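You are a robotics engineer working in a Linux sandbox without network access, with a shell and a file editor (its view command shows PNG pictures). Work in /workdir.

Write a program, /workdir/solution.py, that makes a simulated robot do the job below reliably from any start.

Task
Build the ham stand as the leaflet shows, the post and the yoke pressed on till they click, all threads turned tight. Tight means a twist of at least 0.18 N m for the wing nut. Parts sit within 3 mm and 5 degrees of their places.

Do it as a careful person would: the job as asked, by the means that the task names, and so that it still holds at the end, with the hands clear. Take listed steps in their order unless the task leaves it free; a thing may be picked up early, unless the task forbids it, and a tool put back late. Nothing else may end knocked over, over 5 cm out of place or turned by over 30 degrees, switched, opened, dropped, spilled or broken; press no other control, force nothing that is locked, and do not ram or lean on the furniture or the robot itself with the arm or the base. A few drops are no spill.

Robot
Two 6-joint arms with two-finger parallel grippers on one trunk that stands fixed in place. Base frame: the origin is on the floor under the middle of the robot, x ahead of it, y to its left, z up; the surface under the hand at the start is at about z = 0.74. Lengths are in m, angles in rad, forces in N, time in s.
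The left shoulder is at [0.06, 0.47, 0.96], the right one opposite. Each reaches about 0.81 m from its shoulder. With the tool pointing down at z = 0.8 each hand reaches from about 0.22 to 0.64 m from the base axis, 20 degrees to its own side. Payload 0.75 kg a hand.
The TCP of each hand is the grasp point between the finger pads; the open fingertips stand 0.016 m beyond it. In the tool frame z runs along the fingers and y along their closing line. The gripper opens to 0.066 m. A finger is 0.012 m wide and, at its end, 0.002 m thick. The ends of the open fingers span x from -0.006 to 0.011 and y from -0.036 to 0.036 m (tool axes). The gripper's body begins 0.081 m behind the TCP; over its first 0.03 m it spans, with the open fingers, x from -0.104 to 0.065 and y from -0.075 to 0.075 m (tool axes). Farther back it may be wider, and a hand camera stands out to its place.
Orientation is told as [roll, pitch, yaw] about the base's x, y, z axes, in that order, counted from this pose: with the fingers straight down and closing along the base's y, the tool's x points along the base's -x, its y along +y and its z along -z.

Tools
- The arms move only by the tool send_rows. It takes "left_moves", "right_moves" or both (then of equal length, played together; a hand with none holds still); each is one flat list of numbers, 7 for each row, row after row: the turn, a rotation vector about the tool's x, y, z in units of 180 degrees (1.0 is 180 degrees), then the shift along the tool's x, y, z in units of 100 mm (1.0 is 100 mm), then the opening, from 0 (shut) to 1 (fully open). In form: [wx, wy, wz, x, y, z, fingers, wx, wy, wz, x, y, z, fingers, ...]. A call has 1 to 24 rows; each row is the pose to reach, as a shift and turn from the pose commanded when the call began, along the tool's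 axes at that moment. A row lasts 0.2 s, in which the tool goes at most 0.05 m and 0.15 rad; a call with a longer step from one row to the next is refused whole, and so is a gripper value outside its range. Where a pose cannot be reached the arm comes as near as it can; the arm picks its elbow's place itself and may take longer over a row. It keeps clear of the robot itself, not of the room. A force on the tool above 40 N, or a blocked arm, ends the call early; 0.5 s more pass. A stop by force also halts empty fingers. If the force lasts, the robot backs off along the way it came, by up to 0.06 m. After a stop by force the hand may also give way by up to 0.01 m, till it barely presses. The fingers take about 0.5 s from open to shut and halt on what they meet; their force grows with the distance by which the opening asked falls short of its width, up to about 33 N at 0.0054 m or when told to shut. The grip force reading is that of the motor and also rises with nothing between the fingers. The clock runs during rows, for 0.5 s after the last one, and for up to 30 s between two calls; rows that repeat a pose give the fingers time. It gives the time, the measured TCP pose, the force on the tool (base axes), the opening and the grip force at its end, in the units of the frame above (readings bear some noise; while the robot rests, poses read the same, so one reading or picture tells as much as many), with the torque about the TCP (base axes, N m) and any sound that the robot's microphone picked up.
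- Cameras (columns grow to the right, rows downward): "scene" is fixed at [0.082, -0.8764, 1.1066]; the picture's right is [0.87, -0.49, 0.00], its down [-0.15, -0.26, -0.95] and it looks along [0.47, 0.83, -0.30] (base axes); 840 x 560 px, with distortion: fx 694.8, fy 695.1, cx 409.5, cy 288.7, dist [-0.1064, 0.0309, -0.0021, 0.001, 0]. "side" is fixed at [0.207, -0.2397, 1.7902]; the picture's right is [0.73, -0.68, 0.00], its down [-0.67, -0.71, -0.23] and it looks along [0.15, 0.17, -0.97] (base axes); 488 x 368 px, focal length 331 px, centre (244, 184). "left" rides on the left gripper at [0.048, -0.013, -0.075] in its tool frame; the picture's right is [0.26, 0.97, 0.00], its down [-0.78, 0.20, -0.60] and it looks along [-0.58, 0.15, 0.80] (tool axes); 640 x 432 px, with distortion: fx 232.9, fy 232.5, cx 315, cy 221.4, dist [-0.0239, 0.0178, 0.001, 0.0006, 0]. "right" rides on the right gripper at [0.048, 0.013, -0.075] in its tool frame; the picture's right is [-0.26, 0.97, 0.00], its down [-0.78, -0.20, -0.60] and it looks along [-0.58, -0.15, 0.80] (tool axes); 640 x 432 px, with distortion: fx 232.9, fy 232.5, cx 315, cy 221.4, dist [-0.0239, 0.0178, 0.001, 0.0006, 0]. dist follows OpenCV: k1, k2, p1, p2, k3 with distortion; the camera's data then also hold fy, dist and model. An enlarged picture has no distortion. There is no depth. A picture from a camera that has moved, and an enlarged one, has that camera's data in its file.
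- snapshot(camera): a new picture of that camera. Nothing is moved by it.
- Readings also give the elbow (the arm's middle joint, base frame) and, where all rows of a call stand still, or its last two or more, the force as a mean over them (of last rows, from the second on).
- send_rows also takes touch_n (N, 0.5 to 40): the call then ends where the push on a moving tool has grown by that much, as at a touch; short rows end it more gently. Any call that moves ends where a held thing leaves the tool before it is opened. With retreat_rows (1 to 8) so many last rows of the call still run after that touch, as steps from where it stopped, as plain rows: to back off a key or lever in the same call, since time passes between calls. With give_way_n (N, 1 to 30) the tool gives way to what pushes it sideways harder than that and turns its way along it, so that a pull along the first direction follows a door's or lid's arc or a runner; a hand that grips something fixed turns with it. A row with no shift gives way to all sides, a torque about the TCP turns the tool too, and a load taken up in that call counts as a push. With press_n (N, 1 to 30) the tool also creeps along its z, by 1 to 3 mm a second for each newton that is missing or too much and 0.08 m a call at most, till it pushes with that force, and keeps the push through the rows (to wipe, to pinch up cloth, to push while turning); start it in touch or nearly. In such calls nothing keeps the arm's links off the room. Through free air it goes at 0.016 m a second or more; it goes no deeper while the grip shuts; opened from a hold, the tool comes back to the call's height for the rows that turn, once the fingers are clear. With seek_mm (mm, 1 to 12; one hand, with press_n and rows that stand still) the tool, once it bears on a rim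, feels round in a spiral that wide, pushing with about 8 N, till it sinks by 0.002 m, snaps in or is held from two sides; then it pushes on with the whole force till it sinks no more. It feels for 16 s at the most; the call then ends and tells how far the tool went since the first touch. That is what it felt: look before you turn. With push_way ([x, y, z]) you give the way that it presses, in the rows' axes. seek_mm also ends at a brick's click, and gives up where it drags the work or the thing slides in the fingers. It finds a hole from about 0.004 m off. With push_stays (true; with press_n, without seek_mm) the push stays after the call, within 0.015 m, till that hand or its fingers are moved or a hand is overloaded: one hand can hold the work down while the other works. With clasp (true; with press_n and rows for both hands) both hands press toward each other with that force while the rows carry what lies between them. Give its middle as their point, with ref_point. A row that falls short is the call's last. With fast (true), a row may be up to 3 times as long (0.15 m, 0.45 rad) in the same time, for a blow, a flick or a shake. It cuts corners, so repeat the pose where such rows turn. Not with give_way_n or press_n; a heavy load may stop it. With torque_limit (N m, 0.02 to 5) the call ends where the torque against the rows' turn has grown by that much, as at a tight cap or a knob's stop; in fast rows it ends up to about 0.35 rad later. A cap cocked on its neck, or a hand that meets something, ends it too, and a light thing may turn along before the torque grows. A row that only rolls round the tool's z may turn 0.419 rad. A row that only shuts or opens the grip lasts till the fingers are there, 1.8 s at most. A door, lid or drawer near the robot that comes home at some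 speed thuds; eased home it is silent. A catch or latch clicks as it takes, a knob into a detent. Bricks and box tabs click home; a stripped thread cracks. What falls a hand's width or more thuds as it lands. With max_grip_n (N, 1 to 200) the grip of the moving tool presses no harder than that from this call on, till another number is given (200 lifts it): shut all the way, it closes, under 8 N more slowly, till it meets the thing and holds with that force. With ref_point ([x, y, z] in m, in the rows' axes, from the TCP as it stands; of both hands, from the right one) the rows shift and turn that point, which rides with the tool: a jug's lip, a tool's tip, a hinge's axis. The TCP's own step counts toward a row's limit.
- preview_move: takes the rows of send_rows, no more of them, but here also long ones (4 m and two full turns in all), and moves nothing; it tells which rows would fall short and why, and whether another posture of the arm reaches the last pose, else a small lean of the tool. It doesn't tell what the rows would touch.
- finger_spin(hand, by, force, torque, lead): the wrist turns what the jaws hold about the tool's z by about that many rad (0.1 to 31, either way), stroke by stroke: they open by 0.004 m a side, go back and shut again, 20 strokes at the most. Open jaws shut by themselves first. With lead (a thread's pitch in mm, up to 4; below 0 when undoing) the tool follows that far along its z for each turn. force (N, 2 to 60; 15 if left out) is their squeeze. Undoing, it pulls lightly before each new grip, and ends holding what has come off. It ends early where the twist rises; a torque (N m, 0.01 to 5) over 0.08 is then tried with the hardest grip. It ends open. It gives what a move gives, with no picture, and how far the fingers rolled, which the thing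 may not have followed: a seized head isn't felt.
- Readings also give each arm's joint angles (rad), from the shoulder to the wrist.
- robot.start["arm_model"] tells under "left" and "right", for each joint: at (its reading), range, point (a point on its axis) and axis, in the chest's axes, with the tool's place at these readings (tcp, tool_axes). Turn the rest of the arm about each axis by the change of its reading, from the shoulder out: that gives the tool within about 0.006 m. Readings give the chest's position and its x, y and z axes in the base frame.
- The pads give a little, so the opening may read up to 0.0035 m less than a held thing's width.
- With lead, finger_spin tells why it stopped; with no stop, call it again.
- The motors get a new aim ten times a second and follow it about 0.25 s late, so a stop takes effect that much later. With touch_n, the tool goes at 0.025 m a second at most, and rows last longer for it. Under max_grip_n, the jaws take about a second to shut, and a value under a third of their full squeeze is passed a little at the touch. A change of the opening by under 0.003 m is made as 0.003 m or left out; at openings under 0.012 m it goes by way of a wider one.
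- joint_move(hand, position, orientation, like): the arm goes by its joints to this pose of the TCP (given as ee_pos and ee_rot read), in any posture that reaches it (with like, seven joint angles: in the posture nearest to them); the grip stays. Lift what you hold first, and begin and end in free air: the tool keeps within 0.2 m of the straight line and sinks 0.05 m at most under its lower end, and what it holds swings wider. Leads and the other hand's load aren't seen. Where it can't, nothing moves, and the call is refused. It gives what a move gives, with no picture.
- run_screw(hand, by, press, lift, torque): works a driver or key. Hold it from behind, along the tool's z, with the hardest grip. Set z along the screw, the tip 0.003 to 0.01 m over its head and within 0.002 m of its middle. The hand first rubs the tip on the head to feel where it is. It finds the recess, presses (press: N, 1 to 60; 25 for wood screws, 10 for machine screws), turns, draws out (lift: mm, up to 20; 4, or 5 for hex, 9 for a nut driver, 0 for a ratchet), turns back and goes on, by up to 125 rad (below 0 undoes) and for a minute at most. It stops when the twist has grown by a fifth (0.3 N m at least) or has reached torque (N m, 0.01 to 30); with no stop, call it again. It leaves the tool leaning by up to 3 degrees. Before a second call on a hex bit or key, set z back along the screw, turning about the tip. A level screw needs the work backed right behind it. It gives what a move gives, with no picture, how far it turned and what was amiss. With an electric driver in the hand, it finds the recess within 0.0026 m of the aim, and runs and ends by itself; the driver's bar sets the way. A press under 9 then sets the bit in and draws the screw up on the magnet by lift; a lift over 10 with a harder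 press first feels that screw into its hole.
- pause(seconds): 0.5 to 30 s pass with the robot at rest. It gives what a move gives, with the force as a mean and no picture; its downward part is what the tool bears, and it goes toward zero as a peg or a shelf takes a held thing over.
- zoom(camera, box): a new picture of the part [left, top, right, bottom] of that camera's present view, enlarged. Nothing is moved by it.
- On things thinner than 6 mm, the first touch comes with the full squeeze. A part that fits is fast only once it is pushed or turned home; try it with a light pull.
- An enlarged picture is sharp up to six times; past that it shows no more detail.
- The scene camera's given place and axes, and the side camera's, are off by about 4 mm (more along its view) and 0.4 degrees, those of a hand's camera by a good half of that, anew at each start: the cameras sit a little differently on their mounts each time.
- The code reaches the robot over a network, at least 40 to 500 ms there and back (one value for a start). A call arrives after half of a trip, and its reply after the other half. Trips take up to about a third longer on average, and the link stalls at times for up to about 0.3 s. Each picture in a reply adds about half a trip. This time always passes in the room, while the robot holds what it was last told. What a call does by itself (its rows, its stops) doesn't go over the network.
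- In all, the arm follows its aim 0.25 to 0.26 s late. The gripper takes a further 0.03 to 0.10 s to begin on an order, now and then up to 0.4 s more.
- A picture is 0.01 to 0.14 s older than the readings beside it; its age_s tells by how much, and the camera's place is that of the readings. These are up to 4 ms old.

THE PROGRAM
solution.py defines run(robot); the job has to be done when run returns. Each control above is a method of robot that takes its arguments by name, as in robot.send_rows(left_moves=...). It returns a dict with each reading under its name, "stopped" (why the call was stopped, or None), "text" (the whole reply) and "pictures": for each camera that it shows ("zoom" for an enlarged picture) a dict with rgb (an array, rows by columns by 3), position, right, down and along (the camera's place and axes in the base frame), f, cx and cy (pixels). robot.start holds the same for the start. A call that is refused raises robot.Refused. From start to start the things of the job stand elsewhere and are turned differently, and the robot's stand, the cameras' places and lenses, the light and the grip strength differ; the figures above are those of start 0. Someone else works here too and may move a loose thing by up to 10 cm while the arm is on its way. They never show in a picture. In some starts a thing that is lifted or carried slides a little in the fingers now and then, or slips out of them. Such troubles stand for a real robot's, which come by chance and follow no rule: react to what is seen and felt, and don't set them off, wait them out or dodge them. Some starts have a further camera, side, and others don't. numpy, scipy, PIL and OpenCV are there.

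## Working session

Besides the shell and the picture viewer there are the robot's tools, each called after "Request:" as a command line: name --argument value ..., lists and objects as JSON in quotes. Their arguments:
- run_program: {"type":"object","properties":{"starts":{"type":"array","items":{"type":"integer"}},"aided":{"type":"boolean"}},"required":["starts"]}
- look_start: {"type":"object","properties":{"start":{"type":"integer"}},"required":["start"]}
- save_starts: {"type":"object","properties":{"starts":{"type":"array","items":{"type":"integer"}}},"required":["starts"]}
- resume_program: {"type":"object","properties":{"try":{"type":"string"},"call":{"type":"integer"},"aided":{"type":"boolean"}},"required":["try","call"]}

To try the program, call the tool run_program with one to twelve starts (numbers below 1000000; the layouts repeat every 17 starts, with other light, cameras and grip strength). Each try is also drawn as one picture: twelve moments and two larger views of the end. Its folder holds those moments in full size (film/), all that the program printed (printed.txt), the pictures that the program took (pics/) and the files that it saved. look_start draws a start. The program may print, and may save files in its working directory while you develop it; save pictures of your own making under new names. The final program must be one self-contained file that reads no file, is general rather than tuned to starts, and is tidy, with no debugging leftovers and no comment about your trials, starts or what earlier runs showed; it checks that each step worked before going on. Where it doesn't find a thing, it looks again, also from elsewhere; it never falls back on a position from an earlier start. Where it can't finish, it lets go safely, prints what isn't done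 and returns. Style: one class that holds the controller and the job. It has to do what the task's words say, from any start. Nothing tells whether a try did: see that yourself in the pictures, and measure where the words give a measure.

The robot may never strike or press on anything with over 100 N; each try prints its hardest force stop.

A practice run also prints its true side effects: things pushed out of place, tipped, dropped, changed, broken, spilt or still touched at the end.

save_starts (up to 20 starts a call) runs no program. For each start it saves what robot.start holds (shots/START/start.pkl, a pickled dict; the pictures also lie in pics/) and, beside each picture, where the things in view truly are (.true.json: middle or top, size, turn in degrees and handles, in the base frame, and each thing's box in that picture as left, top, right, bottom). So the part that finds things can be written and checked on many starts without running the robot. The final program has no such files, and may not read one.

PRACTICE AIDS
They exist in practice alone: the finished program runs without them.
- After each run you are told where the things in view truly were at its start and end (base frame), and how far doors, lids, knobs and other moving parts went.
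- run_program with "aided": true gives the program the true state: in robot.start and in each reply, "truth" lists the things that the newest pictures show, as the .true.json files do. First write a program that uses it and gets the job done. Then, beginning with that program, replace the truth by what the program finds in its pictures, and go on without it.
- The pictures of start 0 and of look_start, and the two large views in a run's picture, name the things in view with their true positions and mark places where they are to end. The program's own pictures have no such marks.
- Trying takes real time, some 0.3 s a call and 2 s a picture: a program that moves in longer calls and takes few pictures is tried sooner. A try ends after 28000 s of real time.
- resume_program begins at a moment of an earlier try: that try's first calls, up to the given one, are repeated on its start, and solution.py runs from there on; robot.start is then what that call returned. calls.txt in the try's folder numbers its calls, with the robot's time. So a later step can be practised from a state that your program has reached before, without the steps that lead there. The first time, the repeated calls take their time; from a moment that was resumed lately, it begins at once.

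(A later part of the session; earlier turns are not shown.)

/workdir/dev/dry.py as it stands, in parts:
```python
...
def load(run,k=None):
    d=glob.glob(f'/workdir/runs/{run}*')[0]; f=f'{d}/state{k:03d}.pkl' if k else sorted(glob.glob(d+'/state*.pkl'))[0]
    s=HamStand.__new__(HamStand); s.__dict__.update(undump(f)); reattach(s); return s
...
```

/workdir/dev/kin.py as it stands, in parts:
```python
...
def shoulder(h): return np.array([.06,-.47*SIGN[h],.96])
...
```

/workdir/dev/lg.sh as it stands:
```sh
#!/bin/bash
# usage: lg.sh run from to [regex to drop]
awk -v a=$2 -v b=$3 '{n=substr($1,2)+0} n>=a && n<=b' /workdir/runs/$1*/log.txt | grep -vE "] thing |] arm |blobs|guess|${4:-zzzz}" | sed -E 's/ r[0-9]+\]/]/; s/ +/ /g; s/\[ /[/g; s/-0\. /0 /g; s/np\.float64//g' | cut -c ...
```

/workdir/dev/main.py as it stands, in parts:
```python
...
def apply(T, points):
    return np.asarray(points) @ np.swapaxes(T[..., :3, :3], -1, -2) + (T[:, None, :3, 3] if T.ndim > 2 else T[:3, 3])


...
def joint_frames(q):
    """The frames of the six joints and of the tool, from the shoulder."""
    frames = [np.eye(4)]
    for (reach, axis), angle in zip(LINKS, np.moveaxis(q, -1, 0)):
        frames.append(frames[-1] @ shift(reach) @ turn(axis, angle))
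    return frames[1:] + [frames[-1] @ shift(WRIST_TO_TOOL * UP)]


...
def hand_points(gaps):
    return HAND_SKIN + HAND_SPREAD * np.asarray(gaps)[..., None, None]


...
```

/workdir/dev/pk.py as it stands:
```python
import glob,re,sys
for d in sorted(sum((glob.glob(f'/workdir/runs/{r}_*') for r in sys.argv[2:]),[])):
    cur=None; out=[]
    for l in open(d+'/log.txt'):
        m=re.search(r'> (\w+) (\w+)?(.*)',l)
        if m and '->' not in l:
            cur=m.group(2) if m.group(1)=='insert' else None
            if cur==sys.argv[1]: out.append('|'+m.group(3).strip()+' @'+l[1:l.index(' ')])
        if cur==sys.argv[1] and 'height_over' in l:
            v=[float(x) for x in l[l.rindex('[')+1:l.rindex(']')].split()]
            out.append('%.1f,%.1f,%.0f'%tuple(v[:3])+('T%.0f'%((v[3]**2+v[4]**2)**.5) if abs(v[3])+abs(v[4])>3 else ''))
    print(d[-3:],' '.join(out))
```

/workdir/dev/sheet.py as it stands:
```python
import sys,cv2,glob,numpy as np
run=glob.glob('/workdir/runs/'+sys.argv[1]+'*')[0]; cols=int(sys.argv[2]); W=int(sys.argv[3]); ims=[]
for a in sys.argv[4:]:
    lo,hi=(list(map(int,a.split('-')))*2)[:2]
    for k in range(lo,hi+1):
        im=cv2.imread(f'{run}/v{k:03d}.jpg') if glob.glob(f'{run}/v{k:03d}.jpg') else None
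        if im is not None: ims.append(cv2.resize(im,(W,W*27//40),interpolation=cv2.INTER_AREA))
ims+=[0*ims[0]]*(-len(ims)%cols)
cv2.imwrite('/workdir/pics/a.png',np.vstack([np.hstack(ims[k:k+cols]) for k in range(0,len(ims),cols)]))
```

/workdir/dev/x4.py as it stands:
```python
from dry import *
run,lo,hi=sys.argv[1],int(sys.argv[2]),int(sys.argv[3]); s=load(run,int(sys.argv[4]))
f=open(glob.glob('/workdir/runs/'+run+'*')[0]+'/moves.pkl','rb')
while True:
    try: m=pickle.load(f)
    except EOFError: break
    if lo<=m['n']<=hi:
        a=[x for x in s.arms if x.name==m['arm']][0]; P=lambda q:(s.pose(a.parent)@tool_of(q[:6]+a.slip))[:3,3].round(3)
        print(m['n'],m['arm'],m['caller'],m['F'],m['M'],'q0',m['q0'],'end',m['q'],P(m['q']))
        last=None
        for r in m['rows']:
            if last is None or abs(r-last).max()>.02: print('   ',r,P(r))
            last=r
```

Request:
resume_program --try "030_start146" --call 255

```text
start 146: the program ran to its end; ended at 677 s after 73 calls; force stops 0; side effects: ham post is still touched; picture: runs/034_start146/film.png
truly, at the start (base frame, m): ham stand board middle [0.585, 0.056, 0.764], turned -89.0 degrees; glide ring middle [0.354, 0.212, 0.744], turned -171.0 degrees; swivel cradle middle [0.376, 0.397, 0.76], turned -176.0 degrees; wooden brace middle [0.43, 0.124, 0.749], turned -96.0 degrees; clamp bar middle [0.406, -0.289, 0.747], turned -120.0 degrees; wooden post middle [0.437, -0.018, 0.754], turned -103.0 degrees; hoof yoke middle [0.555, -0.203, 0.756], turned 87.0 degrees; wing nut middle [0.497, 0.43, 0.751], turned -74.0 degrees; wing nut middle [0.456, 0.27, 0.751], turned 88.0 degrees; sealing ring middle [0.425, -0.39, 0.76], turned 90.0 degrees; star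 disc middle [0.51, -0.39, 0.761], turned 90.0 degrees; disc board middle [0.51, -0.39, 0.749], turned -90.0 degrees
truly, at the end (base frame, m): ham stand board middle [0.415, 0.004, 0.764], turned -96.0 degrees; glide ring middle [0.425, 0.093, 0.772], turned 45.0 degrees; swivel cradle middle [0.388, 0.392, 0.76], turned 177.0 degrees; wooden brace middle [0.66, 0.322, 0.749], turned -59.0 degrees; clamp bar middle [0.406, -0.289, 0.747], turned -120.0 degrees; wooden post middle [0.403, -0.133, 0.854], turned -97.0 degrees; hoof yoke middle [0.556, -0.298, 0.756], turned -84.0 degrees; wing nut middle [0.497, 0.43, 0.751], turned -74.0 degrees; wing nut middle [0.456, 0.27, 0.751], turned 88.0 degrees; sealing ring middle [0.425, -0.39, 0.76], turned 90.0 degrees; star disc middle [0.51, -0.39, 0.761], turned 90.0 degrees; handle knob middle [0.415, -0.52, 0.749], turned 90.0 degrees; disc board middle [0.51, -0.39, 0.749], turned -90.0 degrees; ribbon disc middle [0.595, -0.39, 0.761], turned 90.0 degrees; cross handle middle [0.42, -0.635, 0.747], turned -84.0 degrees; churro press foot middle [0.545, -0.59, 0.758], turned 90.0 degrees
030_start146 255
r2.0 hover -0.2  0.2 23.1 |0.3| ->  0.6 -0.1 11.9 tilt 1 pivot 0.0 total 5
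r2.0 hover -0.5  1.5 20.4 |1.6| ->  0.4  0.1 10.4 tilt 1 pivot 0.5 total 7
r2.0 hover  0.4 -0.1 21.7 |0.4| -> -0.3  0.2 12.0 tilt 1 pivot 0.0 total 7
r2.0 hover  0.5  1.8 21.8 |1.8| ->  0.2  0.5 10.6 tilt 1 pivot 0.0 total 7
r2.0 hover  0.3  0.4 21.3 |0.5| ->  0.1  0.5 13.3 tilt 1 pivot 0.0 total 8
r2.0 hover  1.0 -0.2 21.8 |1.0| ->  0.3  0.5 11.6 tilt 1 pivot 0.0 total 9
r2.0 hover  0.2 -0.0 20.9 |0.2| ->  0.7  1.0 13.7 tilt 1 pivot 0.0 total 9
r2.0 hover -1.2 -1.8 19.2 |2.2| ->  0.1  0.5 12.0 tilt 2 pivot 0.9 total 10
```

Request:
resume_program --try "030_start146" --call 328

```text
start 146: the program ran to its end; ended at 691 s after 3 calls; force stops 0; side effects: ham brace is still touched; picture: runs/035_start146/film.png
truly, at the start (base frame, m): ham stand board middle [0.585, 0.056, 0.764], turned -89.0 degrees; glide ring middle [0.354, 0.212, 0.744], turned -171.0 degrees; swivel cradle middle [0.376, 0.397, 0.76], turned -176.0 degrees; wooden brace middle [0.43, 0.124, 0.749], turned -96.0 degrees; clamp bar middle [0.406, -0.289, 0.747], turned -120.0 degrees; wooden post middle [0.437, -0.018, 0.754], turned -103.0 degrees; hoof yoke middle [0.555, -0.203, 0.756], turned 87.0 degrees; wing nut middle [0.497, 0.43, 0.751], turned -74.0 degrees; wing nut middle [0.456, 0.27, 0.751], turned 88.0 degrees; sealing ring middle [0.425, -0.39, 0.76], turned 90.0 degrees; star disc middle [0.51, -0.39, 0.761], turned 90.0 degrees; disc board middle [0.51, -0.39, 0.749], turned -90.0 degrees
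truly, at the end (base frame, m): ham stand board middle [0.415, 0.004, 0.764], turned -96.0 degrees; glide ring middle [0.425, 0.093, 0.772], turned 45.0 degrees; swivel cradle middle [0.388, 0.392, 0.76], turned 177.0 degrees; wooden brace middle [0.405, -0.086, 0.847], turned -96.0 degrees; clamp bar middle [0.406, -0.29, 0.747], turned -123.0 degrees; wooden post middle [0.315, -0.249, 0.754], turned 6.0 degrees; hoof yoke middle [0.556, -0.298, 0.756], turned -84.0 degrees; wing nut middle [0.497, 0.43, 0.751], turned -74.0 degrees; wing nut middle [0.456, 0.27, 0.751], turned 88.0 degrees; sealing ring middle [0.425, -0.39, 0.76], turned 90.0 degrees; handle knob middle [0.415, -0.52, 0.749], turned 90.0 degrees; star disc middle [0.51, -0.39, 0.761], turned 90.0 degrees; disc board middle [0.51, -0.39, 0.749], turned -90.0 degrees; ribbon disc middle [0.595, -0.39, 0.761], turned 90.0 degrees; cross handle middle [0.42, -0.635, 0.747], turned -84.0 degrees; churro press foot middle [0.545, -0.59, 0.758], turned 90.0 degrees
030_start146 328
Traceback (most recent call last):
  File "/workdir/dev/exp1.py", line 39, in go
    try: s.insert(*a)
         ~~~~~~~~^^^^
  File "/workdir/dev/exp1.py", line 23, in insert
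    s.travel(arm,s.over(arm,goal,seat.depth+LIFT,seat.sideways)); s.check_hold(arm); s.confirm(arm,s.board); s.study(arm,seat)
                                                                                     ~~~~~~~~~^^^^^^^^^^^^^
  File "/workdir/dev/main.py", line 1391, in confirm
    raise RuntimeError(f'the {thing.name} is not where it was')
RuntimeError: the board is not where it was
```

Request:
resume_program --try "030_start146" --call 357

```text
start 146: the program ran to its end; ended at 897 s after 82 calls; force stops 0; side effects: ham yoke is still touched; picture: runs/036_start146/film.png
truly, at the start (base frame, m): ham stand board middle [0.585, 0.056, 0.764], turned -89.0 degrees; glide ring middle [0.354, 0.212, 0.744], turned -171.0 degrees; swivel cradle middle [0.376, 0.397, 0.76], turned -176.0 degrees; wooden brace middle [0.43, 0.124, 0.749], turned -96.0 degrees; clamp bar middle [0.406, -0.289, 0.747], turned -120.0 degrees; wooden post middle [0.437, -0.018, 0.754], turned -103.0 degrees; hoof yoke middle [0.555, -0.203, 0.756], turned 87.0 degrees; wing nut middle [0.497, 0.43, 0.751], turned -74.0 degrees; wing nut middle [0.456, 0.27, 0.751], turned 88.0 degrees; sealing ring middle [0.425, -0.39, 0.76], turned 90.0 degrees; star disc middle [0.51, -0.39, 0.761], turned 90.0 degrees; disc board middle [0.51, -0.39, 0.749], turned -90.0 degrees
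truly, at the end (base frame, m): ham stand board middle [0.415, 0.004, 0.764], turned -96.0 degrees; glide ring middle [0.425, 0.093, 0.772], turned 45.0 degrees; swivel cradle middle [0.388, 0.392, 0.76], turned 177.0 degrees; wooden brace middle [0.407, -0.099, 0.817], turned -96.0 degrees; clamp bar middle [0.406, -0.29, 0.747], turned -123.0 degrees; wooden post middle [0.315, -0.249, 0.754], turned 6.0 degrees; hoof yoke middle [0.4, -0.134, 0.962], turned -94.0 degrees; wing nut middle [0.497, 0.43, 0.751], turned -74.0 degrees; wing nut middle [0.456, 0.27, 0.751], turned 88.0 degrees; sealing ring middle [0.425, -0.39, 0.76], turned 90.0 degrees; star disc middle [0.51, -0.39, 0.761], turned 90.0 degrees; folded blue t-shirt middle [0.45, 0.625, 0.771], turned -89.0 degrees; disc board middle [0.51, -0.39, 0.749], turned -90.0 degrees; folded white t-shirt middle [0.46, 0.629, 0.75], turned -91.0 degrees; ribbon disc middle [0.595, -0.39, 0.761], turned 90.0 degrees
030_start146 357
r2.0 hover -0.5  0.3 18.8 |0.6| -> -0.7 -0.5  9.9 tilt 1 pivot 0.0 total 0
r2.0 hover -0.8  0.6 18.0 |1.0| -> -0.8  2.3  8.9 tilt 1 pivot 0.0 total 0
r2.0 hover -0.1 -0.8 18.1 |0.8| -> -0.1 -0.5 10.5 tilt 1 pivot 0.0 total 0
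r2.0 hover  1.2 -1.0 13.9 |1.6| ->  0.4  0.6 10.8 tilt 1 pivot 0.1 total 0
r2.0 hover  0.0 -0.2 16.9 |0.2| -> -0.4  0.3 10.0 tilt 1 pivot 0.0 total 0
r2.0 hover  0.3  1.7 19.6 |1.8| ->  0.5  0.1  9.3 tilt 1 pivot 0.0 total 0
r2.0 hover -0.3  0.9 18.4 |0.9| -> -0.6  0.7  9.9 tilt 1 pivot 0.0 total 0
r2.0 hover -1.2 -1.6 18.1 |2.0| -> -0.9 -1.6  9.8 tilt 1 pivot 0.0 total 0
```

```bash
cd /workdir; python3 dev/pk.py nut 028 030 | cut -c1-200; grep -h '!!' runs/030_*/log.txt runs/028_*/log.txt | grep -v -E 'heard|torque_l|twist' | cut -c1-420 | head -14; cd dev; python3 x4.py 030_start136 219 224 179 | cut -c1-200
```

```text
119 |lean 0 @444 -0.7,-0.2,7 -0.2,-0.0,6 |lean 0 @540 0.0,0.3,7 0.1,-0.4,6T3
120 
122 |lean 0 @470 0.1,-0.2,7 -0.1,-0.5,7T5 |lean 0 @572 -0.1,-0.1,7 -0.0,-0.2,6
123 |lean 0 @386 -0.6,-0.1,7 -0.6,-0.7,7T2 |lean 0 @492 0.5,0.0,7 -0.0,-1.8,7
126 |lean 0 @501 -0.6,-0.1,7T2 -0.9,-0.8,7T6 |lean 0 @600 0.4,0.3,7 -0.2,0.1,7T5
128 |lean 0 @471 0.2,-0.1,7 0.0,-0.1,6 |lean 0 @561 0.1,0.2,7 0.2,0.1,8
129 
130 |lean 0 @417 -0.0,0.3,8 0.6,0.3,7 |lean 0 @524 0.2,0.4,6 0.4,-0.0,7T2
131 |lean 0 @415 -0.6,-0.1,8 -0.4,0.3,7T2 |lean 0 @525 0.2,0.1,8 0.3,-0.0,6
132 |lean 0 @464 -0.4,0.0,7 -0.1,-0.4,7T2 |lean 0 @565 -0.3,0.2,7 0.1,-0.9,7
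133 
134 
136 |lean 0 @522 -0.0,0.2,7 0.2,-1.1,7T3 |lean 0 @628 -0.3,0.8,6 0.0,-0.1,6T4
137 |lean 0 @400 -0.6,-0.1,6 -0.3,-0.5,6T5 |lean 0 @500 -0.0,-0.1,7 0.3,-0.8,6T4
138 |lean 0 @420 -1.9,0.0,7 -1.1,-0.2,6 |lean 0 @526 -0.4,-0.4,7T2 -1.4,-0.1,7
139 |lean 0 @480 -0.3,0.1,7 -0.2,0.6,8 |lean 0 @591 -0.4,-0.1,7 0.4,-1.5,6
140 |lean 0 @428 -0.2,-0.2,7 1.0,0.3,5 |lean 0 @536 0.3,-0.5,7 0.4,-0.6,7T3
142 |lean 0 @434 -0.1,0.3,6T4 -0.1,-0.9,6T3 |lean 0 @548 0.8,0.2,7 0.1,-1.5,7
144 
145 
146 
148 |lean 0 @494 -1.1,-2.1,7 -0.9,1.7,12T8 -0.7,-1.2,7 -3.2,0.6,16T6 0.1,-0.1,7 -0.2,0.6,7T3 |lean 0 @640 0.3,-0.3,6 0.4,-0.3,6T4
150 |lean 0 @402 -0.1,0.7,7T8 -0.8,-1.1,7T8 |lean 0 @511 -0.4,-0.1,8 -0.1,-0.2,6
151 |lean 0 @379 -0.3,0.3,6 0.0,-0.5,6 |lean 0 @482 -0.1,-0.3,6 1.4,-1.1,5
[225 401s r794]   !! send_rows None {'left hand out of reach, approached as far as the arm can': 'row 20 (row 20: joint 4 at its end (1 is at the shoulder); short by 0.019 m and 0.14 rad)'} left hand out of reach, approached as far as the arm can: row 20 (row 20: joint 4 at its end (1 is at the shoulder); short by 0.019 m and 0.14 rad)
[228 410s r797]   !! send_rows None {'left hand out of reach, approached as far as the arm can': 'row 1 (row 1: joint 4 at its end (1 is at the shoulder); short by 0.017 m and 0.105 rad)'} left hand out of reach, approached as far as the arm can: row 1 (row 1: joint 4 at its end (1 is at the shoulder); short by 0.017 m and 0.105 rad)
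[229 411s r798]   !! send_rows None {'left hand out of reach, approached as far as the arm can': 'row 3 (row 3: joint 4 at its end (1 is at the shoulder); short by 0.015 m and 0.105 rad)'} left hand out of reach, approached as far as the arm can: row 3 (row 3: joint 4 at its end (1 is at the shoulder); short by 0.015 m and 0.105 rad)
[231 413s r800]   !! send_rows None {'left hand out of reach, approached as far as the arm can': 'row 1 (row 1: joint 4 at its end (1 is at the shoulder); short by 0.017 m and 0.105 rad)'} left hand out of reach, approached as far as the arm can: row 1 (row 1: joint 4 at its end (1 is at the shoulder); short by 0.017 m and 0.105 rad)
[232 414s r801]   !! send_rows None {'left hand out of reach, approached as far as the arm can': 'row 1 (row 1: joint 4 at its end (1 is at the shoulder); short by 0.006 m and 0.07 rad)'} left hand out of reach, approached as far as the arm can: row 1 (row 1: joint 4 at its end (1 is at the shoulder); short by 0.006 m and 0.07 rad)
[235 417s r805]   !! send_rows None {'left hand out of reach, approached as far as the arm can': 'row 1 (row 1: joint 4 at its end (1 is at the shoulder); short by 0.017 m and 0.087 rad)'} left hand out of reach, approached as far as the arm can: row 1 (row 1: joint 4 at its end (1 is at the shoulder); short by 0.017 m and 0.087 rad)
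[236 418s r810]   !! send_rows None {'left hand out of reach, approached as far as the arm can': 'row 20 (row 20: joint 4 at its end (1 is at the shoulder); short by 0.003 m and 0.052 rad)'} left hand out of reach, approached as far as the arm can: row 20 (row 20: joint 4 at its end (1 is at the shoulder); short by 0.003 m and 0.052 rad)
[364 686s r1215]   !! send_rows stopped in row 7 (right hand): the force on the tool passed its limit at 49 N (the readings are from after the stop); the commanded pose is now the measured one {'stops so far': '1, the hardest at 49 N', 'stopped in row 7 (right hand)': 'the force on the tool passed its limit at 49 N (the readings are from after the stop); the commanded pose is now the measured one'} stops so far: 1, t
[365 688s r1217]   !! joint_move None {'stops so far': '1, the hardest at 49 N'} stops so far: 1, the hardest at 49 N
[366 689s r1219]   !! joint_move None {'stops so far': '1, the hardest at 49 N'} stops so far: 1, the hardest at 49 N
[367 690s r1227]   !! send_rows stopped in row 10 (right hand): the force on the tool passed its limit at 49 N (the readings are from after the stop); the commanded pose is now the measured one {'stops so far': '2, the hardest at 49 N', 'stopped in row 10 (right hand)': 'the force on the tool passed its limit at 49 N (the readings are from after the stop); the commanded pose is now the measured one'} stops so far: 2,
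[368 695s r1229]   !! joint_move None {'stops so far': '2, the hardest at 49 N'} stops so far: 2, the hardest at 49 N
[369 696s r1232]   !! joint_move None {'stops so far': '2, the hardest at 49 N'} stops so far: 2, the hardest at 49 N
[370 697s r1246]   !! send_rows stopped in row 5 (right hand): the force on the tool passed its limit at 51 N (the readings are from after the stop); the commanded pose is now the measured one {'stops so far': '3, the hardest at 51 N', 'stopped in row 5 (right hand)': 'the force on the tool passed its limit at 51 N (the readings are from after the stop); the commanded pose is now the measured one'} stops so far: 3, t
import 0.6274173259735107 {'ring': 10, 'cradle': 36, 'post': 85, 'brace': 165, 'yoke': 66, 'bar': 68, 'nut': 47} [240, 59]
219 left relax [-0.3, 1.7, -0.1] [0.13, 0.09, -0.08] q0 [-0.93  0.81  1.49 -0.97 -0.05  1.02] end [-0.93  0.81  1.49 -1.03 -0.05  1.08] [ 0.44 -0.04  0.79]
    [-0.93  0.79  1.48 -0.97 -0.06  1.02  0.  ] [ 0.44 -0.05  0.81]
221 left relax [-0.5, -1.4, 0.3] [-0.01, -0.09, 0.06] q0 [-0.93  0.81  1.49 -1.03 -0.05  1.08] end [-0.93  0.81  1.49 -0.99 -0.05  1.03] [ 0.44 -0.04  0.79]
    [-0.93  0.79  1.48 -1.03 -0.05  1.08  0.  ] [ 0.44 -0.05  0.81]
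222 left set_fingers [2.2, -1.0, -2.4] [0.04, 0.07, -0.15] q0 [-0.93  0.81  1.49 -0.99 -0.05  1.03] end [-0.92  0.81  1.49 -0.99 -0.05  1.03] [ 0.44 -0.04  0.79]
    [-0.93  0.79  1.48 -1.03 -0.05  1.08  0.82] [ 0.44 -0.05  0.81]
223 left follow [2.4, -2.9, -3.5] [-0.02, -0.08, 0.05] q0 [-0.92  0.81  1.49 -0.99 -0.05  1.03] end [-0.93  0.63  1.71 -0.58 -0.05  0.62] [ 0.41 -0.01  0.82]
    [-0.93  0.78  1.49 -0.99 -0.05  1.03  0.82] [ 0.44 -0.05  0.81]
    [-0.93  0.73  1.55  2.39  0.03 -2.35  0.82] [ 0.43 -0.04  0.82]
    [-0.93  0.69  1.6   2.51  0.04 -2.47  0.82] [ 0.43 -0.03  0.83]
    [-0.93  0.64  1.66  2.57  0.05 -2.53  0.82] [ 0.42 -0.02  0.84]
    [-0.93  0.6   1.71  2.6   0.05 -2.57  0.82] [ 0.41 -0.01  0.84]
```

```bash
cd /workdir; grep -h "robot's body\|meet" runs/0[23]*/log.txt | sed -E "s/\{.*\}//" | cut -c1-260 | head; grep -l "meet" runs/0[23]*/log.txt; dev/lg.sh 030_start148 150 176 'v[0-9]+ ' 170 | head -40
```

```text
[154 364s r702]   !! send_rows None  right hand out of reach, approached as far as the arm can: row 2 (row 2: the arm would meet the robot's body; short by 0.005 m and 0.0 rad)
[161 373s r716]   !! send_rows None  right hand out of reach, approached as far as the arm can: row 3 (row 3: the arm would meet the robot's body; short by 0.004 m and 0.0 rad)
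runs/030_start148/log.txt
[150 355s] follow right miss [0. 0. -2. 0.7 3. 0.6] mm [0.2 -0.1 0.6] F [1.2, 1.3, -2.3]
[150 355s] trim [-1.5 -1.9 -3.5 -0.2 0.6 -0.3] -> [0 0.1 -0.6 0 0.3 0.1] [0. 0. 8. 0. 2. 7.]
[151 356s] set_fingers left ask 0.0 gap 9.5 F 32.8
[152 358s] set_fingers right ask 0.0 gap 40.3 F 32.9
[154 364s] !! send_rows None {'right hand out of reach, approached as far as the arm can': "row 2 (row 2: the arm would meet the robot's body; short by 0.005 m and 0.0 ra
[154 365s] follow left miss [22.6 19.5 -13.3 2.2 5.6 5.2] mm [8.1 7.8 -6.1] F [11.7, -8.7, -8.4]
[154 365s] follow right miss [-18.2 13.9 -27.3 -11.1 -22.9 -36.2] mm [9.6 7.3 -1.4] F [3.2, 10.5, -3.9]
[156 368s] set_fingers left ask 31.9 gap 31.6 F 0.1
[158 370s] set_fingers right ask 52.5 gap 52.4 F 0.2
[159 373s] follow left miss [2.3 -7.9 -1.3 3.2 -2.7 -0.1] mm [2.5 0 4.2] F [4.8, -5.2, -0.4]
[161 373s] !! send_rows None {'right hand out of reach, approached as far as the arm can': "row 3 (row 3: the arm would meet the robot's body; short by 0.004 m and 0.0 ra
[161 375s] follow right miss [-66. 66.2 -31.3 -54.3 -62.3 -9.9] mm [29.6 -1.6 -21.6] F [2.2, 5.3, -5.7]
[162 375s] > pick ring left g6 seat 1 goal [0.41 0.15 0.77] lean 10
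[164 389s] follow right miss [-34.7 123.3 -47.6 1.4 -76.4 -55.7] mm [35.2 -2. -18.1] F [5.8, 0.6, 0.6]
[165 394s] follow left miss [7.5 -6.2 -5.9 -4.7 5.3 3.6] mm [2.9 0. 3.1] F [2.7, -0.7, -1.5]
[167 397s] follow left miss [9.1 -6.4 -2.7 -3.6 3.9 -1.1] mm [2.6 1. 2.5] F [0.0, 0.5, -0.6]
[169 400s] follow left miss [10.2 -6. -2.2 -3. 7.6 0.9] mm [2.1 1.7 2.4] F [0.0, 1.7, -2.8]
[171 403s] follow left miss [10.8 -8.6 -1. -3.5 3.6 -0.6] mm [2.8 1.5 2.9] F [1.8, -0.5, -1.2]
[171 403s] trim [-2.6 -1.8 -3.4 0.1 0 -0.7] -> [-2.9 -1.4 -2.9 0.2 0. -0.8] [0. 2. -1. -2. -2. 0.]
[173 406s] follow left miss [9.7 -5.3 0. 1.6 4.7 -1.5] mm [1.8 2.5 1.7] F [-1.5, 1.3, -1.3]
[173 406s] trim [-2.6 -1.6 -2.6 0.2 -0.1 -0.8] -> [-1.9 -2.4 -1.7 -0.1 -0.2 -0.5] [-1. 3. 0. 5. 2. -1.]
[174 408s] set_fingers left ask 0.0 gap 39.8 F 32.9
[175 410s] follow left miss [1.8 -8.2 -1.3 -2.3 1.8 -1.6] mm [1.5 -0.7 2.8] F [1.8, -1.4, -1.9]
[176 410s] > insert ring lean 10
```

```bash
cd /workdir/dev; cat > /tmp/a.py <<'E'
from dry import *
s=load('030_start148',162)
f=open('/workdir/runs/030_start148/moves.pkl','rb')
while True:
    try: m=pickle.load(f)
    except EOFError: break
    if m['n'] in(154,161) and m['arm']=='right':
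        a=s.arms[1]
        for r in m['rows'][[0,1,2,3,4,5,-6,-4,-2,-1]]:
            F=[a.shoulder@T for T in joint_frames(r[:6])]
            h=apply(F[-1],hand_points(.04)); 
            print(m['n'],r,'elbow',F[2][:3,3].round(3),'wrist',F[4][:3,3].round(3),'tcp',F[-1][:3,3].round(3),'hand min x',h[h[:,0].argmin()].round(3))
# closest approach in all runs
R=[]
for d in glob.glob('/workdir/runs/030_*')+glob.glob('/workdir/runs/028_*'):
    f=open(d+'/moves.pkl','rb')
    while True:
        try: m=pickle.load(f)
        except EOFError: break
        a=s.arms[m['arm']=='right']; F=[a.shoulder@T for T in joint_frames(m['rows'][:,:6])]
        w=F[4][:,:3,3]; k=w[:,0].argmin(); h=apply(F[-1],hand_points(.04)); h=h.reshape(-1,3)
        R.append((round(w[k,0],3),w[k].round(2).tolist(),h[h[:,0].argmin()].round(3).tolist(),d[-3:],m['n'],m['arm']))
R.sort()
for r in [r for r in R if abs(r[1][1])<.25][:14]: print(r)
E
python3 /tmp/a.py 2>&1 | sed 's/np.float64//' | cut -c1-220 || true
```

```text
Traceback (most recent call last):
  File "/tmp/a.py", line 1, in <module>
    from dry import *
ModuleNotFoundError: No module named 'dry'
```

```bash
cd /workdir/dev; PYTHONPATH=. python3 /tmp/a.py 2>&1 | sed 's/np.float64//' | cut -c1-220
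```

```text
Traceback (most recent call last):
  File "/tmp/a.py", line 1, in <module>
    from dry import *
  File "/workdir/dev/dry.py", line 2, in <module>
    from u3 import *
  File "/workdir/dev/u3.py", line 2, in <module>
    from wrap import *
  File "/workdir/dev/wrap.py", line 3, in <module>
    import main
  File "/workdir/dev/main.py", line 11, in <module>
    import cv2
ModuleNotFoundError: No module named 'cv2'
```

```bash
cd /workdir/dev; cp /tmp/a.py t_a.py; python3 t_a.py 2>&1 | sed 's/np.float64//' | cut -c1-220
```

```text
import 0.6479930877685547 {'ring': 10, 'cradle': 36, 'post': 85, 'brace': 165, 'yoke': 66, 'bar': 68, 'nut': 47} [240, 59]
154 [ 0.9   1.04  0.91 -0.79  0.82 -1.75  0.  ] elbow [ 0.24 -0.24  1.06] wrist [ 0.41 -0.03  0.95] tcp [ 0.55 -0.02  0.8 ] hand min x [ 0.37 -0.05  0.95]
154 [ 0.91  1.01  0.97 -0.82  0.81 -1.71  0.  ] elbow [ 0.23 -0.24  1.07] wrist [ 0.4  -0.03  0.95] tcp [ 0.54 -0.02  0.8 ] hand min x [ 0.36 -0.06  0.94]
154 [ 0.92  0.99  1.03 -0.84  0.8  -1.66  0.  ] elbow [ 0.23 -0.24  1.08] wrist [ 0.4  -0.03  0.95] tcp [ 0.53 -0.03  0.8 ] hand min x [ 0.36 -0.06  0.94]
154 [ 0.93  0.96  1.08 -0.86  0.8  -1.61  0.  ] elbow [ 0.23 -0.24  1.08] wrist [ 0.39 -0.03  0.95] tcp [ 0.52 -0.03  0.8 ] hand min x [ 0.35 -0.06  0.94]
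154 [ 0.94  0.94  1.13 -0.88  0.79 -1.57  0.  ] elbow [ 0.22 -0.25  1.09] wrist [ 0.38 -0.03  0.95] tcp [ 0.51 -0.03  0.8 ] hand min x [ 0.34 -0.06  0.94]
154 [ 0.95  0.92  1.18 -0.9   0.79 -1.53  0.  ] elbow [ 0.22 -0.25  1.09] wrist [ 0.37 -0.03  0.94] tcp [ 0.51 -0.04  0.8 ] hand min x [ 0.33 -0.06  0.94]
154 [ 1.22  0.65  1.77 -0.99  0.9  -0.9   0.  ] elbow [ 0.14 -0.26  1.16] wrist [ 0.21 -0.07  0.94] tcp [ 0.34 -0.1   0.79] hand min x [ 0.16 -0.09  0.94]
154 [ 1.24  0.64  1.79 -0.98  0.91 -0.88  0.  ] elbow [ 0.14 -0.26  1.16] wrist [ 0.2  -0.07  0.94] tcp [ 0.33 -0.1   0.79] hand min x [ 0.15 -0.09  0.94]
154 [ 1.24  0.64  1.79 -0.98  0.91 -0.88  0.  ] elbow [ 0.14 -0.26  1.16] wrist [ 0.2  -0.07  0.94] tcp [ 0.33 -0.1   0.79] hand min x [ 0.15 -0.09  0.94]
154 [ 1.23  0.66  1.78 -0.99  0.91 -0.88  0.  ] elbow [ 0.14 -0.25  1.16] wrist [ 0.2  -0.07  0.93] tcp [ 0.33 -0.1   0.78] hand min x [ 0.16 -0.09  0.93]
161 [ 1.2   0.66  1.75 -1.    0.88 -0.96  0.8 ] elbow [ 0.14 -0.26  1.16] wrist [ 0.21 -0.07  0.94] tcp [ 0.34 -0.09  0.79] hand min x [ 0.17 -0.09  0.94]
161 [ 1.22  0.63  1.76 -0.97  0.9  -0.97  0.8 ] elbow [ 0.14 -0.26  1.17] wrist [ 0.21 -0.07  0.95] tcp [ 0.34 -0.09  0.8 ] hand min x [ 0.16 -0.09  0.95]
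161 [ 1.24  0.6   1.76 -0.95  0.93 -0.98  0.8 ] elbow [ 0.13 -0.26  1.17] wrist [ 0.2  -0.06  0.96] tcp [ 0.33 -0.09  0.81] hand min x [ 0.15 -0.08  0.96]
161 [ 1.26  0.57  1.77 -0.93  0.95 -0.99  0.8 ] elbow [ 0.12 -0.27  1.18] wrist [ 0.19 -0.06  0.97] tcp [ 0.32 -0.09  0.82] hand min x [ 0.15 -0.08  0.97]
161 [ 1.29  0.55  1.77 -0.91  0.98 -1.    0.8 ] elbow [ 0.12 -0.27  1.19] wrist [ 0.18 -0.06  0.98] tcp [ 0.31 -0.08  0.83] hand min x [ 0.14 -0.08  0.98]
161 [ 1.29  0.55  1.77 -0.91  0.98 -1.    0.8 ] elbow [ 0.12 -0.27  1.19] wrist [ 0.18 -0.06  0.98] tcp [ 0.31 -0.08  0.83] hand min x [ 0.14 -0.08  0.98]
161 [ 1.26  0.57  1.77 -0.93  0.95 -0.99  0.8 ] elbow [ 0.12 -0.27  1.18] wrist [ 0.19 -0.06  0.97] tcp [ 0.32 -0.09  0.82] hand min x [ 0.15 -0.08  0.97]
161 [ 1.29  0.55  1.77 -0.91  0.98 -1.    0.8 ] elbow [ 0.12 -0.27  1.19] wrist [ 0.18 -0.06  0.98] tcp [ 0.31 -0.08  0.83] hand min x [ 0.14 -0.08  0.98]
161 [ 1.29  0.55  1.77 -0.91  0.98 -1.    0.8 ] elbow [ 0.12 -0.27  1.19] wrist [ 0.18 -0.06  0.98] tcp [ 0.31 -0.08  0.83] hand min x [ 0.14 -0.08  0.98]
161 [ 1.28  0.56  1.76 -0.91  0.97 -1.    0.8 ] elbow [ 0.12 -0.27  1.18] wrist [ 0.18 -0.06  0.98] tcp [ 0.31 -0.08  0.83] hand min x [ 0.14 -0.08  0.98]
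((0.181), [0.18, -0.06, 0.98], [0.137, -0.08, 0.98], '148', 161, 'right')
((0.188), [0.19, -0.03, 1.18], [0.142, 0.041, 1.084], '148', 621, 'right')
((0.189), [0.19, 0.1, 1.27], [0.146, 0.083, 1.287], '126', 681, 'left')
((0.191), [0.19, -0.03, 1.18], [0.144, 0.039, 1.079], '148', 474, 'right')
((0.191), [0.19, 0.09, 1.27], [0.148, 0.078, 1.283], '126', 679, 'left')
((0.195), [0.2, -0.21, 0.94], [0.155, -0.229, 0.923], '136', 393, 'right')
((0.197), [0.2, -0.21, 0.96], [0.156, -0.232, 0.953], '136', 396, 'right')
((0.197), [0.2, 0.24, 0.98], [0.151, 0.257, 0.98], '132', 251, 'left')
((0.199), [0.2, -0.07, 0.94], [0.154, -0.088, 0.936], '148', 154, 'right')
((0.2), [0.2, -0.16, 0.97], [0.159, -0.187, 0.963], '136', 386, 'right')
((0.202), [0.2, -0.05, 1.04], [0.154, -0.046, 1.037], '139', 344, 'right')
((0.204), [0.2, -0.23, 1.26], [0.168, -0.202, 1.271], '151', 281, 'right')
((0.205), [0.21, -0.01, 0.93], [0.159, 0.0, 0.923], '139', 107, 'right')
((0.205), [0.21, 0.08, 1.02], [0.159, 0.079, 1.031], '131', 503, 'left')
```

```bash
cd /workdir; grep -E '> |TROUBLE' runs/030_start145/log.txt | grep -v trim | sed -E 's/ r[0-9]+\]/]/' | cut -c1-170; grep -E 'board' runs/030_start145/log.txt | grep -E 'v[0-9]+ ' | grep -v -E 'blobs|guess' | tail -32 | sed -E 's/ r[0-9]+\]/]/; s/ +/ /g' | cut -c1-130
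```

```text
[54 92s] > find yoke
[109 237s] > find post
[115 249s] > find yoke
[130 286s] > pick post right g5 seat 0 goal [ 0.35 -0.49  0.75] lean 0
[140 318s] > set_down post
[150 337s] > pick brace left g5 seat 0 goal [0.36 0.25 0.75] lean 0
[160 364s] > set_down brace
[169 382s] > slide [0.55 0.12 0.77] -> [0.4  0.14 0.77]
[180 410s] TROUBLE the board is not where it was [('step', 1823), ('bring_board_near', 1748), ('slide', 1662), ('reach', 1405), ('confirm', 1391)]
[185 418s] > find board
[187 418s] > slide [0.55 0.13 0.77] -> [0.4  0.14 0.77]
[198 446s] TROUBLE the board is not where it was [('step', 1823), ('bring_board_near', 1748), ('slide', 1662), ('reach', 1405), ('confirm', 1391)]
[203 454s] > find board
[205 454s] > slide [0.55 0.13 0.77] -> [0.4  0.14 0.77]
[216 482s] TROUBLE the board is not where it was [('step', 1823), ('bring_board_near', 1748), ('slide', 1662), ('reach', 1405), ('confirm', 1391)]
[221 489s] > find board
[223 489s] > slide [0.55 0.13 0.77] -> [0.4  0.14 0.77]
[232 514s] TROUBLE the board is not where it was [('step', 1823), ('bring_board_near', 1748), ('slide', 1662), ('reach', 1405), ('confirm', 1391)]
[237 522s] > find board
[239 522s] > slide [0.55 0.13 0.77] -> [0.4  0.14 0.77]
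[251 553s] TROUBLE the board is not where it was [('step', 1823), ('bring_board_near', 1748), ('slide', 1662), ('reach', 1405), ('confirm', 1391)]
[256 560s] > find board
[258 560s] > slide [0.55 0.13 0.77] -> [0.4  0.14 0.77]
[267 586s] TROUBLE the board is not where it was [('step', 1823), ('bring_board_near', 1748), ('slide', 1662), ('reach', 1405), ('confirm', 1391)]
[272 593s] > find board
[274 593s] > slide [0.55 0.13 0.77] -> [0.4  0.14 0.77]
[285 621s] TROUBLE the board is not where it was [('step', 1823), ('bring_board_near', 1748), ('slide', 1662), ('reach', 1405), ('confirm', 1391)]
[192 435s] v192 right board 0.87 n 204 d [ 0.3 -0. 0.5 -0. 0. 0. ] m2 2 
[194 438s] v194 right board 0.81 n 230 d [ 0.2 -0. 1. -0.1 -0. 0. ] m2 7 
[196 441s] v196 right board 0.84 n 221 d [-0.1 -0. -0.1 -0. 0.1 0. ] m2 1 
[198 446s] v198 left board 0.13 0.17 n 236 d [-1.1 0.5 -1.7 0.1 0.2 0. ] REJ 
[205 454s] v205 scene board 0.87 n 783 d [ 0.2 -0.2 0. 0. 0. 0.2] m2 0 
[208 468s] v208 right board 0.89 n 204 d [ 0.2 -0.8 0.1 -0.1 0. -0. ] m2 2 
[210 471s] v210 right board 0.85 n 208 d [-0.1 -0.2 0.2 -0.1 0.1 0. ] m2 3 
[212 474s] v212 right board 0.86 n 217 d [ 0.4 -0.2 -0.3 -0. 0. -0. ] m2 2 
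[214 476s] v214 right board 0.87 n 224 d [-0.1 -0. -0.1 -0. 0.1 0. ] m2 2 
[216 482s] v216 left board 0.14 0.18 n 230 d [-1.5 -0.2 -1.6 0.1 0.3 0. ] REJ 
[223 489s] v223 scene board 0.87 n 782 d [ 0. -0. 0. 0. 0. 0.] m2 0 
[226 503s] v226 right board 0.90 n 204 d [-0. 0. 0.3 0. 0. 0. ] m2 1 
[228 506s] v228 right board 0.87 n 212 d [ 0.8 -0.3 0.5 -0. -0. -0. ] m2 3 
[230 509s] v230 right board 0.89 n 225 d [ 0.3 -0.3 -0.2 -0. 0.1 -0. ] m2 2 
[232 514s] v232 left board 0.15 0.19 n 239 d [ 0.5 3.6 -2.4 0.3 0.1 0.1] REJ 
[239 522s] v239 scene board 0.87 n 794 d [ 0.2 -0.2 0. 0. 0. 0.2] m2 0 
[242 536s] v242 right board 0.89 n 195 d [-2.6 -1.4 -1. -0.3 0.4 0.1] m2 16 
[244 539s] v244 right board 0.86 n 207 d [ 2. 0.3 1.2 0.2 -0.3 -0.1] m2 13 
[246 542s] v246 right board 0.43 0.60 n 223 d [-1.5 -2.8 0.4 0. 0. 0. ] m2 2 MOVED
[248 545s] v248 right board 0.66 0.91 n 224 d [ 2.1 3.3 0.1 -0. 0.1 -0. ] m2 1 MOVED
[251 553s] v251 left board 0.15 0.20 n 237 d [-0.4 3.5 -2.8 0.3 0.2 0.1] REJ 
[258 560s] v258 scene board 0.87 n 784 d [-0. -0.1 0. 0. 0. -0.2] m2 0 
[261 574s] v261 right board 0.90 n 201 d [-0.8 -0.5 -0.6 -0.1 0.2 -0. ] m2 1 
[263 577s] v263 right board 0.88 n 210 d [ 0.1 -0.4 -0.2 -0.1 0.1 -0. ] m2 1 
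[265 580s] v265 right board 0.89 n 225 d [ 0.5 0.2 0.6 0. -0.1 0. ] m2 2 
[267 586s] v267 left board 0.16 0.17 n 238 d [ 0.2 3.3 -2.5 0.3 0.1 0.1] REJ 
[274 593s] v274 scene board 0.87 n 782 d [ 0.2 -0.2 0. 0. 0. 0.2] m2 0 
[277 607s] v277 right board 0.90 n 206 d [-0.4 -0.4 0.4 -0. 0.1 0. ] m2 2 
[279 610s] v279 right board 0.88 n 211 d [ 1. -0.2 1. 0. -0.1 -0. ] m2 4 
[281 613s] v281 right board 0.89 n 228 d [ 0. -0.2 0.2 -0. 0.1 -0. ] m2 2 
[283 616s] v283 right board 0.90 n 230 d [-0.4 0.7 0.1 0. 0. 0. ] m2 3 
[285 621s] v285 left board 0.14 0.16 n 218 d [-0.2 0.1 -0.6 0. 0.1 -0. ] REJ 
```

```bash
cd /workdir; python3 dev/sheet.py 030_start145 2 640 180 216 ; dev/lg.sh 030_start145 0 60 'follow' 150 | grep -E 'left|fingers' | head -40;  grep -E '\] arm' runs/030_start145/log.txt | sed -E 's/ +/ /g' | cut -c1-220
```

```text
[8 12s] fingers ['0.70', '0.73'] [2.64 0.44 -0.87 1.79 1.07 1.02]
[9 12s] v9 left board 0.81 n 115 d [25.4 29.8 -0.6 4. -3.7 -0.9] m2 4 
[10 12s] v10 left ring 0.77 n 212 d [0.2 0. -0.7 -0.2 -0.1 0.2] m2 1 
[11 12s] v11 left cradle 0.70 0.69 n 377 d [0.5 0 -0.4 -0.1 0 0 ] m2 1 
[13 12s] v13 left brace 0.56 0.56 n 440 d [-0.1 0.2 0.3 -0.1 0. 0. ] m2 0 
[14 12s] v14 left nut 0.70 n 180 d [-0.1 0.1 0.1 0 0 -0.3] m2 0 
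[15 12s] v15 left nut 0.69 0.69 n 211 d [0. 0. -0.1 0 0 -0.3] m2 0 
[17 25s] v17 left board 0.62 0.65 n 214 d [-17.2 -1.1 -8. 0.7 0.2 -0.5] m2 13 
[17 25s] v17 left ring 0.61 0.63 n 52 d [2.1 -4. -4.4 -0.4 -0.2 -0.1] m2 6 
[18 25s] v17 left brace 0.75 n 97 d [2.2 3.3 -3.1 0.1 0. 0.2] m2 15 
[20 25s] v17 left nut 0.60 n 17 d [-0.2 -0.5 -1. -0.1 0.2 -0.1] m2 4 
[20 25s] v17 left nut 0.79 n 25 d [0.1 -0.2 -0.1 0 0. -0.1] m2 1 
[22 34s] v22 left board 0.46 0.51 n 367 d [0.8 -1.4 16.2 -1.2 -0.8 -0.7] m2 17 
[23 34s] v23 left board 0.91 n 519 d [0. 0.1 0.1 -0.1 0 0.2] m2 1 
[23 34s] v22 left cradle 0.84 n 87 d [-2. 3.2 0.5 0.1 0.1 0. ] m2 10 
[24 34s] v24 left bar 0.91 n 368 d [-0.1 0.2 0.1 -0.1 0 0 ] m2 1 
[24 34s] v22 left nut 0.86 n 37 d [-0.1 0.2 -0.1 0 0. 0 ] m2 1 
[24 34s] v22 left nut 0.68 0.64 n 53 d [1.1 0.1 -0.7 -0.1 0 -0.1] m2 6 
[26 41s] v26 left board 0.89 n 152 d [6.9 1.8 1.5 0. -0.6 0.2] m2 6 
[26 41s] v26 left cradle 0.95 n 91 d [0.3 0.7 0.1 0 0 -0.2] m2 2 
[26 41s] v26 left nut 0.93 n 36 d [0. 0. 0 0 0 -0.1] m2 0 
[30 48s] fingers ['0.55', '0.63'] [4.09 2.47 -3.38 -3.52 0.72 -1.33]
[57 100s] v57 left board 0.63 0.64 n 195 d [-2. 1.1 -1.4 0.3 0. -0.2] m2 5 
[57 100s] v57 left ring 0.64 0.64 n 57 d [-1.6 -1.4 -0.5 -0.2 0.1 0.2] m2 5 
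[57 100s] v57 left post 0.23 0.45 n 165 d [-1.2 -0.6 0.7 0 0. 0 ] REJ 
[58 100s] v58 left post 0.58 0.59 n 687 d [0 0.1 0.1 0 0. 0. ] m2 0 
[58 100s] v57 left brace 0.16 0.75 n 94 d [-2.9 -7.5 -0.1 0. 0 -1. ] m2 6 MOVED
[58 100s] v57 left nut 0.87 n 27 d [-0.1 -0.4 -0.1 0 0. -0.1] m2 2 
[54 92s r279] arm left [-1.22 -0.76 0.45 -2.72 1.67 -3.04 0. 0.1 0.13 -0.14 0.05 0. ] base [ 1.68 -7.05 1.76 -5.4 -0.38 -1.34] tool [-1.49 -2.88 -0.69 -4.02 10.55 -0.94]
[54 92s r279] arm right [ 1.26 -1.48 1.73 1.29 -0.32 4.07 0. -0.09 0.4 0.02 -0.04 0. ] base [-1.32 -0.57 -0.37 -0.09 -4.48 1.38] tool [ 0.79 -0.42 0.17 -1.19 -10.69 1.36]
[292 638s r1080] arm left [-0.33 0.32 1.06 -2.89 1.73 -2.69 0. 0.05 -0.07 -0.1 0.06 0. ] base [ 2.37 -7.86 3.09 -8.76 -7.99 -0.34] tool [ 1.02 -1.17 -1.43 -3.04 6.51 -1.89]
[292 638s r1080] arm right [ 0.64 -3.01 2.58 1.07 -0.69 3.11 0. 0.15 0.06 -0.65 0.06 0. ] base [ -6.07 -0.8 -3.49 1.48 -10.62 0.71] tool [ 1.67 -0.44 1.39 1.84 5.59 0.39]
```

View /workdir/pics/a.png

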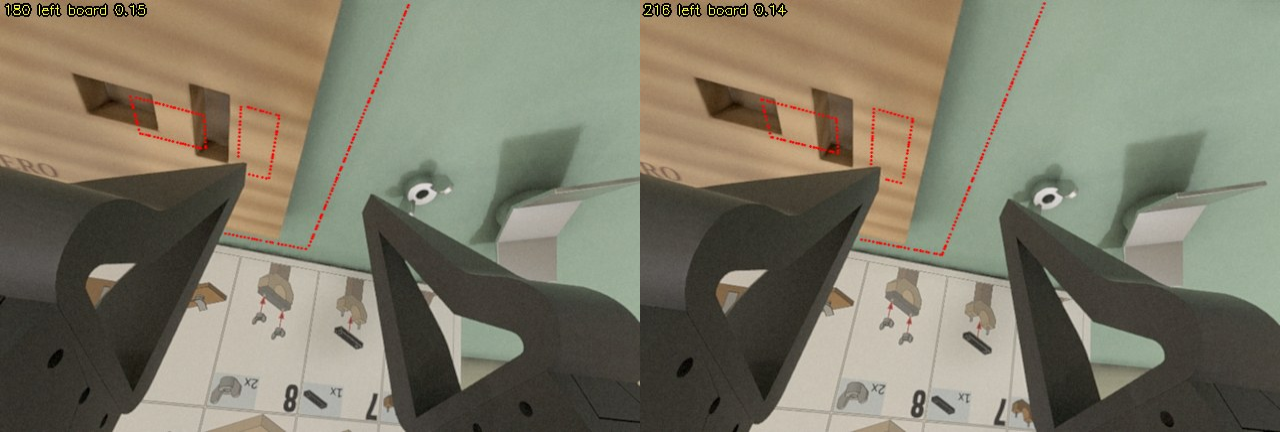

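```bash
cd /workdir; ls runs/030_start145 | grep -v -E '^(v|snap|state)[0-9]'; grep -E '\] thing' runs/030_start145/log.txt | sed -E 's/ +/ /g' | cut -c1-120 | head -9; grep -h -i 'truly' runs/030_start145/*.txt | cut -c1-900 | head -1;  python3 dev/sheet.py 030_start145 3 560 9 17 22 26 57 152; dev/lg.sh 030_start145 150 180 'trim|follow' 130 | grep left
```

```text
calls.txt
film
film.png
log.txt
moves.pkl
pics
printed.txt
solution.py
[54 92s r279] thing board True [528. -12.2 766.5] yaw 83.0 tilt 0.0
[54 92s r279] thing ring True [314.8 347.6 744.3] yaw 2.0 tilt 0.0
[54 92s r279] thing cradle True [588.5 356. 759.7] yaw 110.9 tilt 0.1
[54 92s r279] thing post True [ 343.2 -105.5 754. ] yaw -85.7 tilt 89.9
[54 92s r279] thing brace True [340.3 143.1 749. ] yaw -125.1 tilt 89.9
[54 92s r279] thing yoke False [ 0. 0. 36.1] yaw 0.0 tilt 0.0
[54 92s r279] thing bar True [ 641.3 -298.7 747. ] yaw 89.9 tilt 0.0
[54 92s r279] thing nut True [580.1 262.6 751.4] yaw -30.3 tilt 0.0
[54 92s r279] thing nut True [448.4 284.1 751.5] yaw 80.8 tilt 0.0
[150 337s] > pick brace left g5 seat 0 goal [0.36 0.25 0.75] lean 0
[153 353s] v153 left brace 0.81 n 334 d [-4.4 -5.1 -0.5 -0.3 0.2 -0.9] m2 31 
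[155 356s] v155 left brace 0.81 n 334 d [-0.1 -0.1 0.4 0. 0 -0.1] m2 1 
[157 360s] v157 left brace 0.80 n 329 d [0.6 -0.7 0.9 -0.1 -0.1 0 ] m2 4 
[158 362s] set_fingers left ask 0.0 gap 54.8 F 29.1
[160 364s] v160 left brace 0.83 n 315 d [-0.2 -0.2 0.2 0.1 0.1 -0.8] m2 2 
[162 371s] v162 left brace 0.83 n 316 d [0. 0 0. 0 0. -0.] m2 0 
[163 371s] v163 left ring 0.77 n 75 d [1.6 1.3 0.7 0.2 -0.1 0.2] m2 3 
[167 379s] set_fingers left ask 66.0 gap 65.8 F 0.1
[169 382s] v169 left brace 0.85 n 339 d [2. -0.9 0.1 -0.1 0 -0.1] m2 1 
[180 410s] v180 left board 0.15 0.21 n 236 d [-3. 0.7 -1.4 0.1 0.2 0 ] REJ 
```

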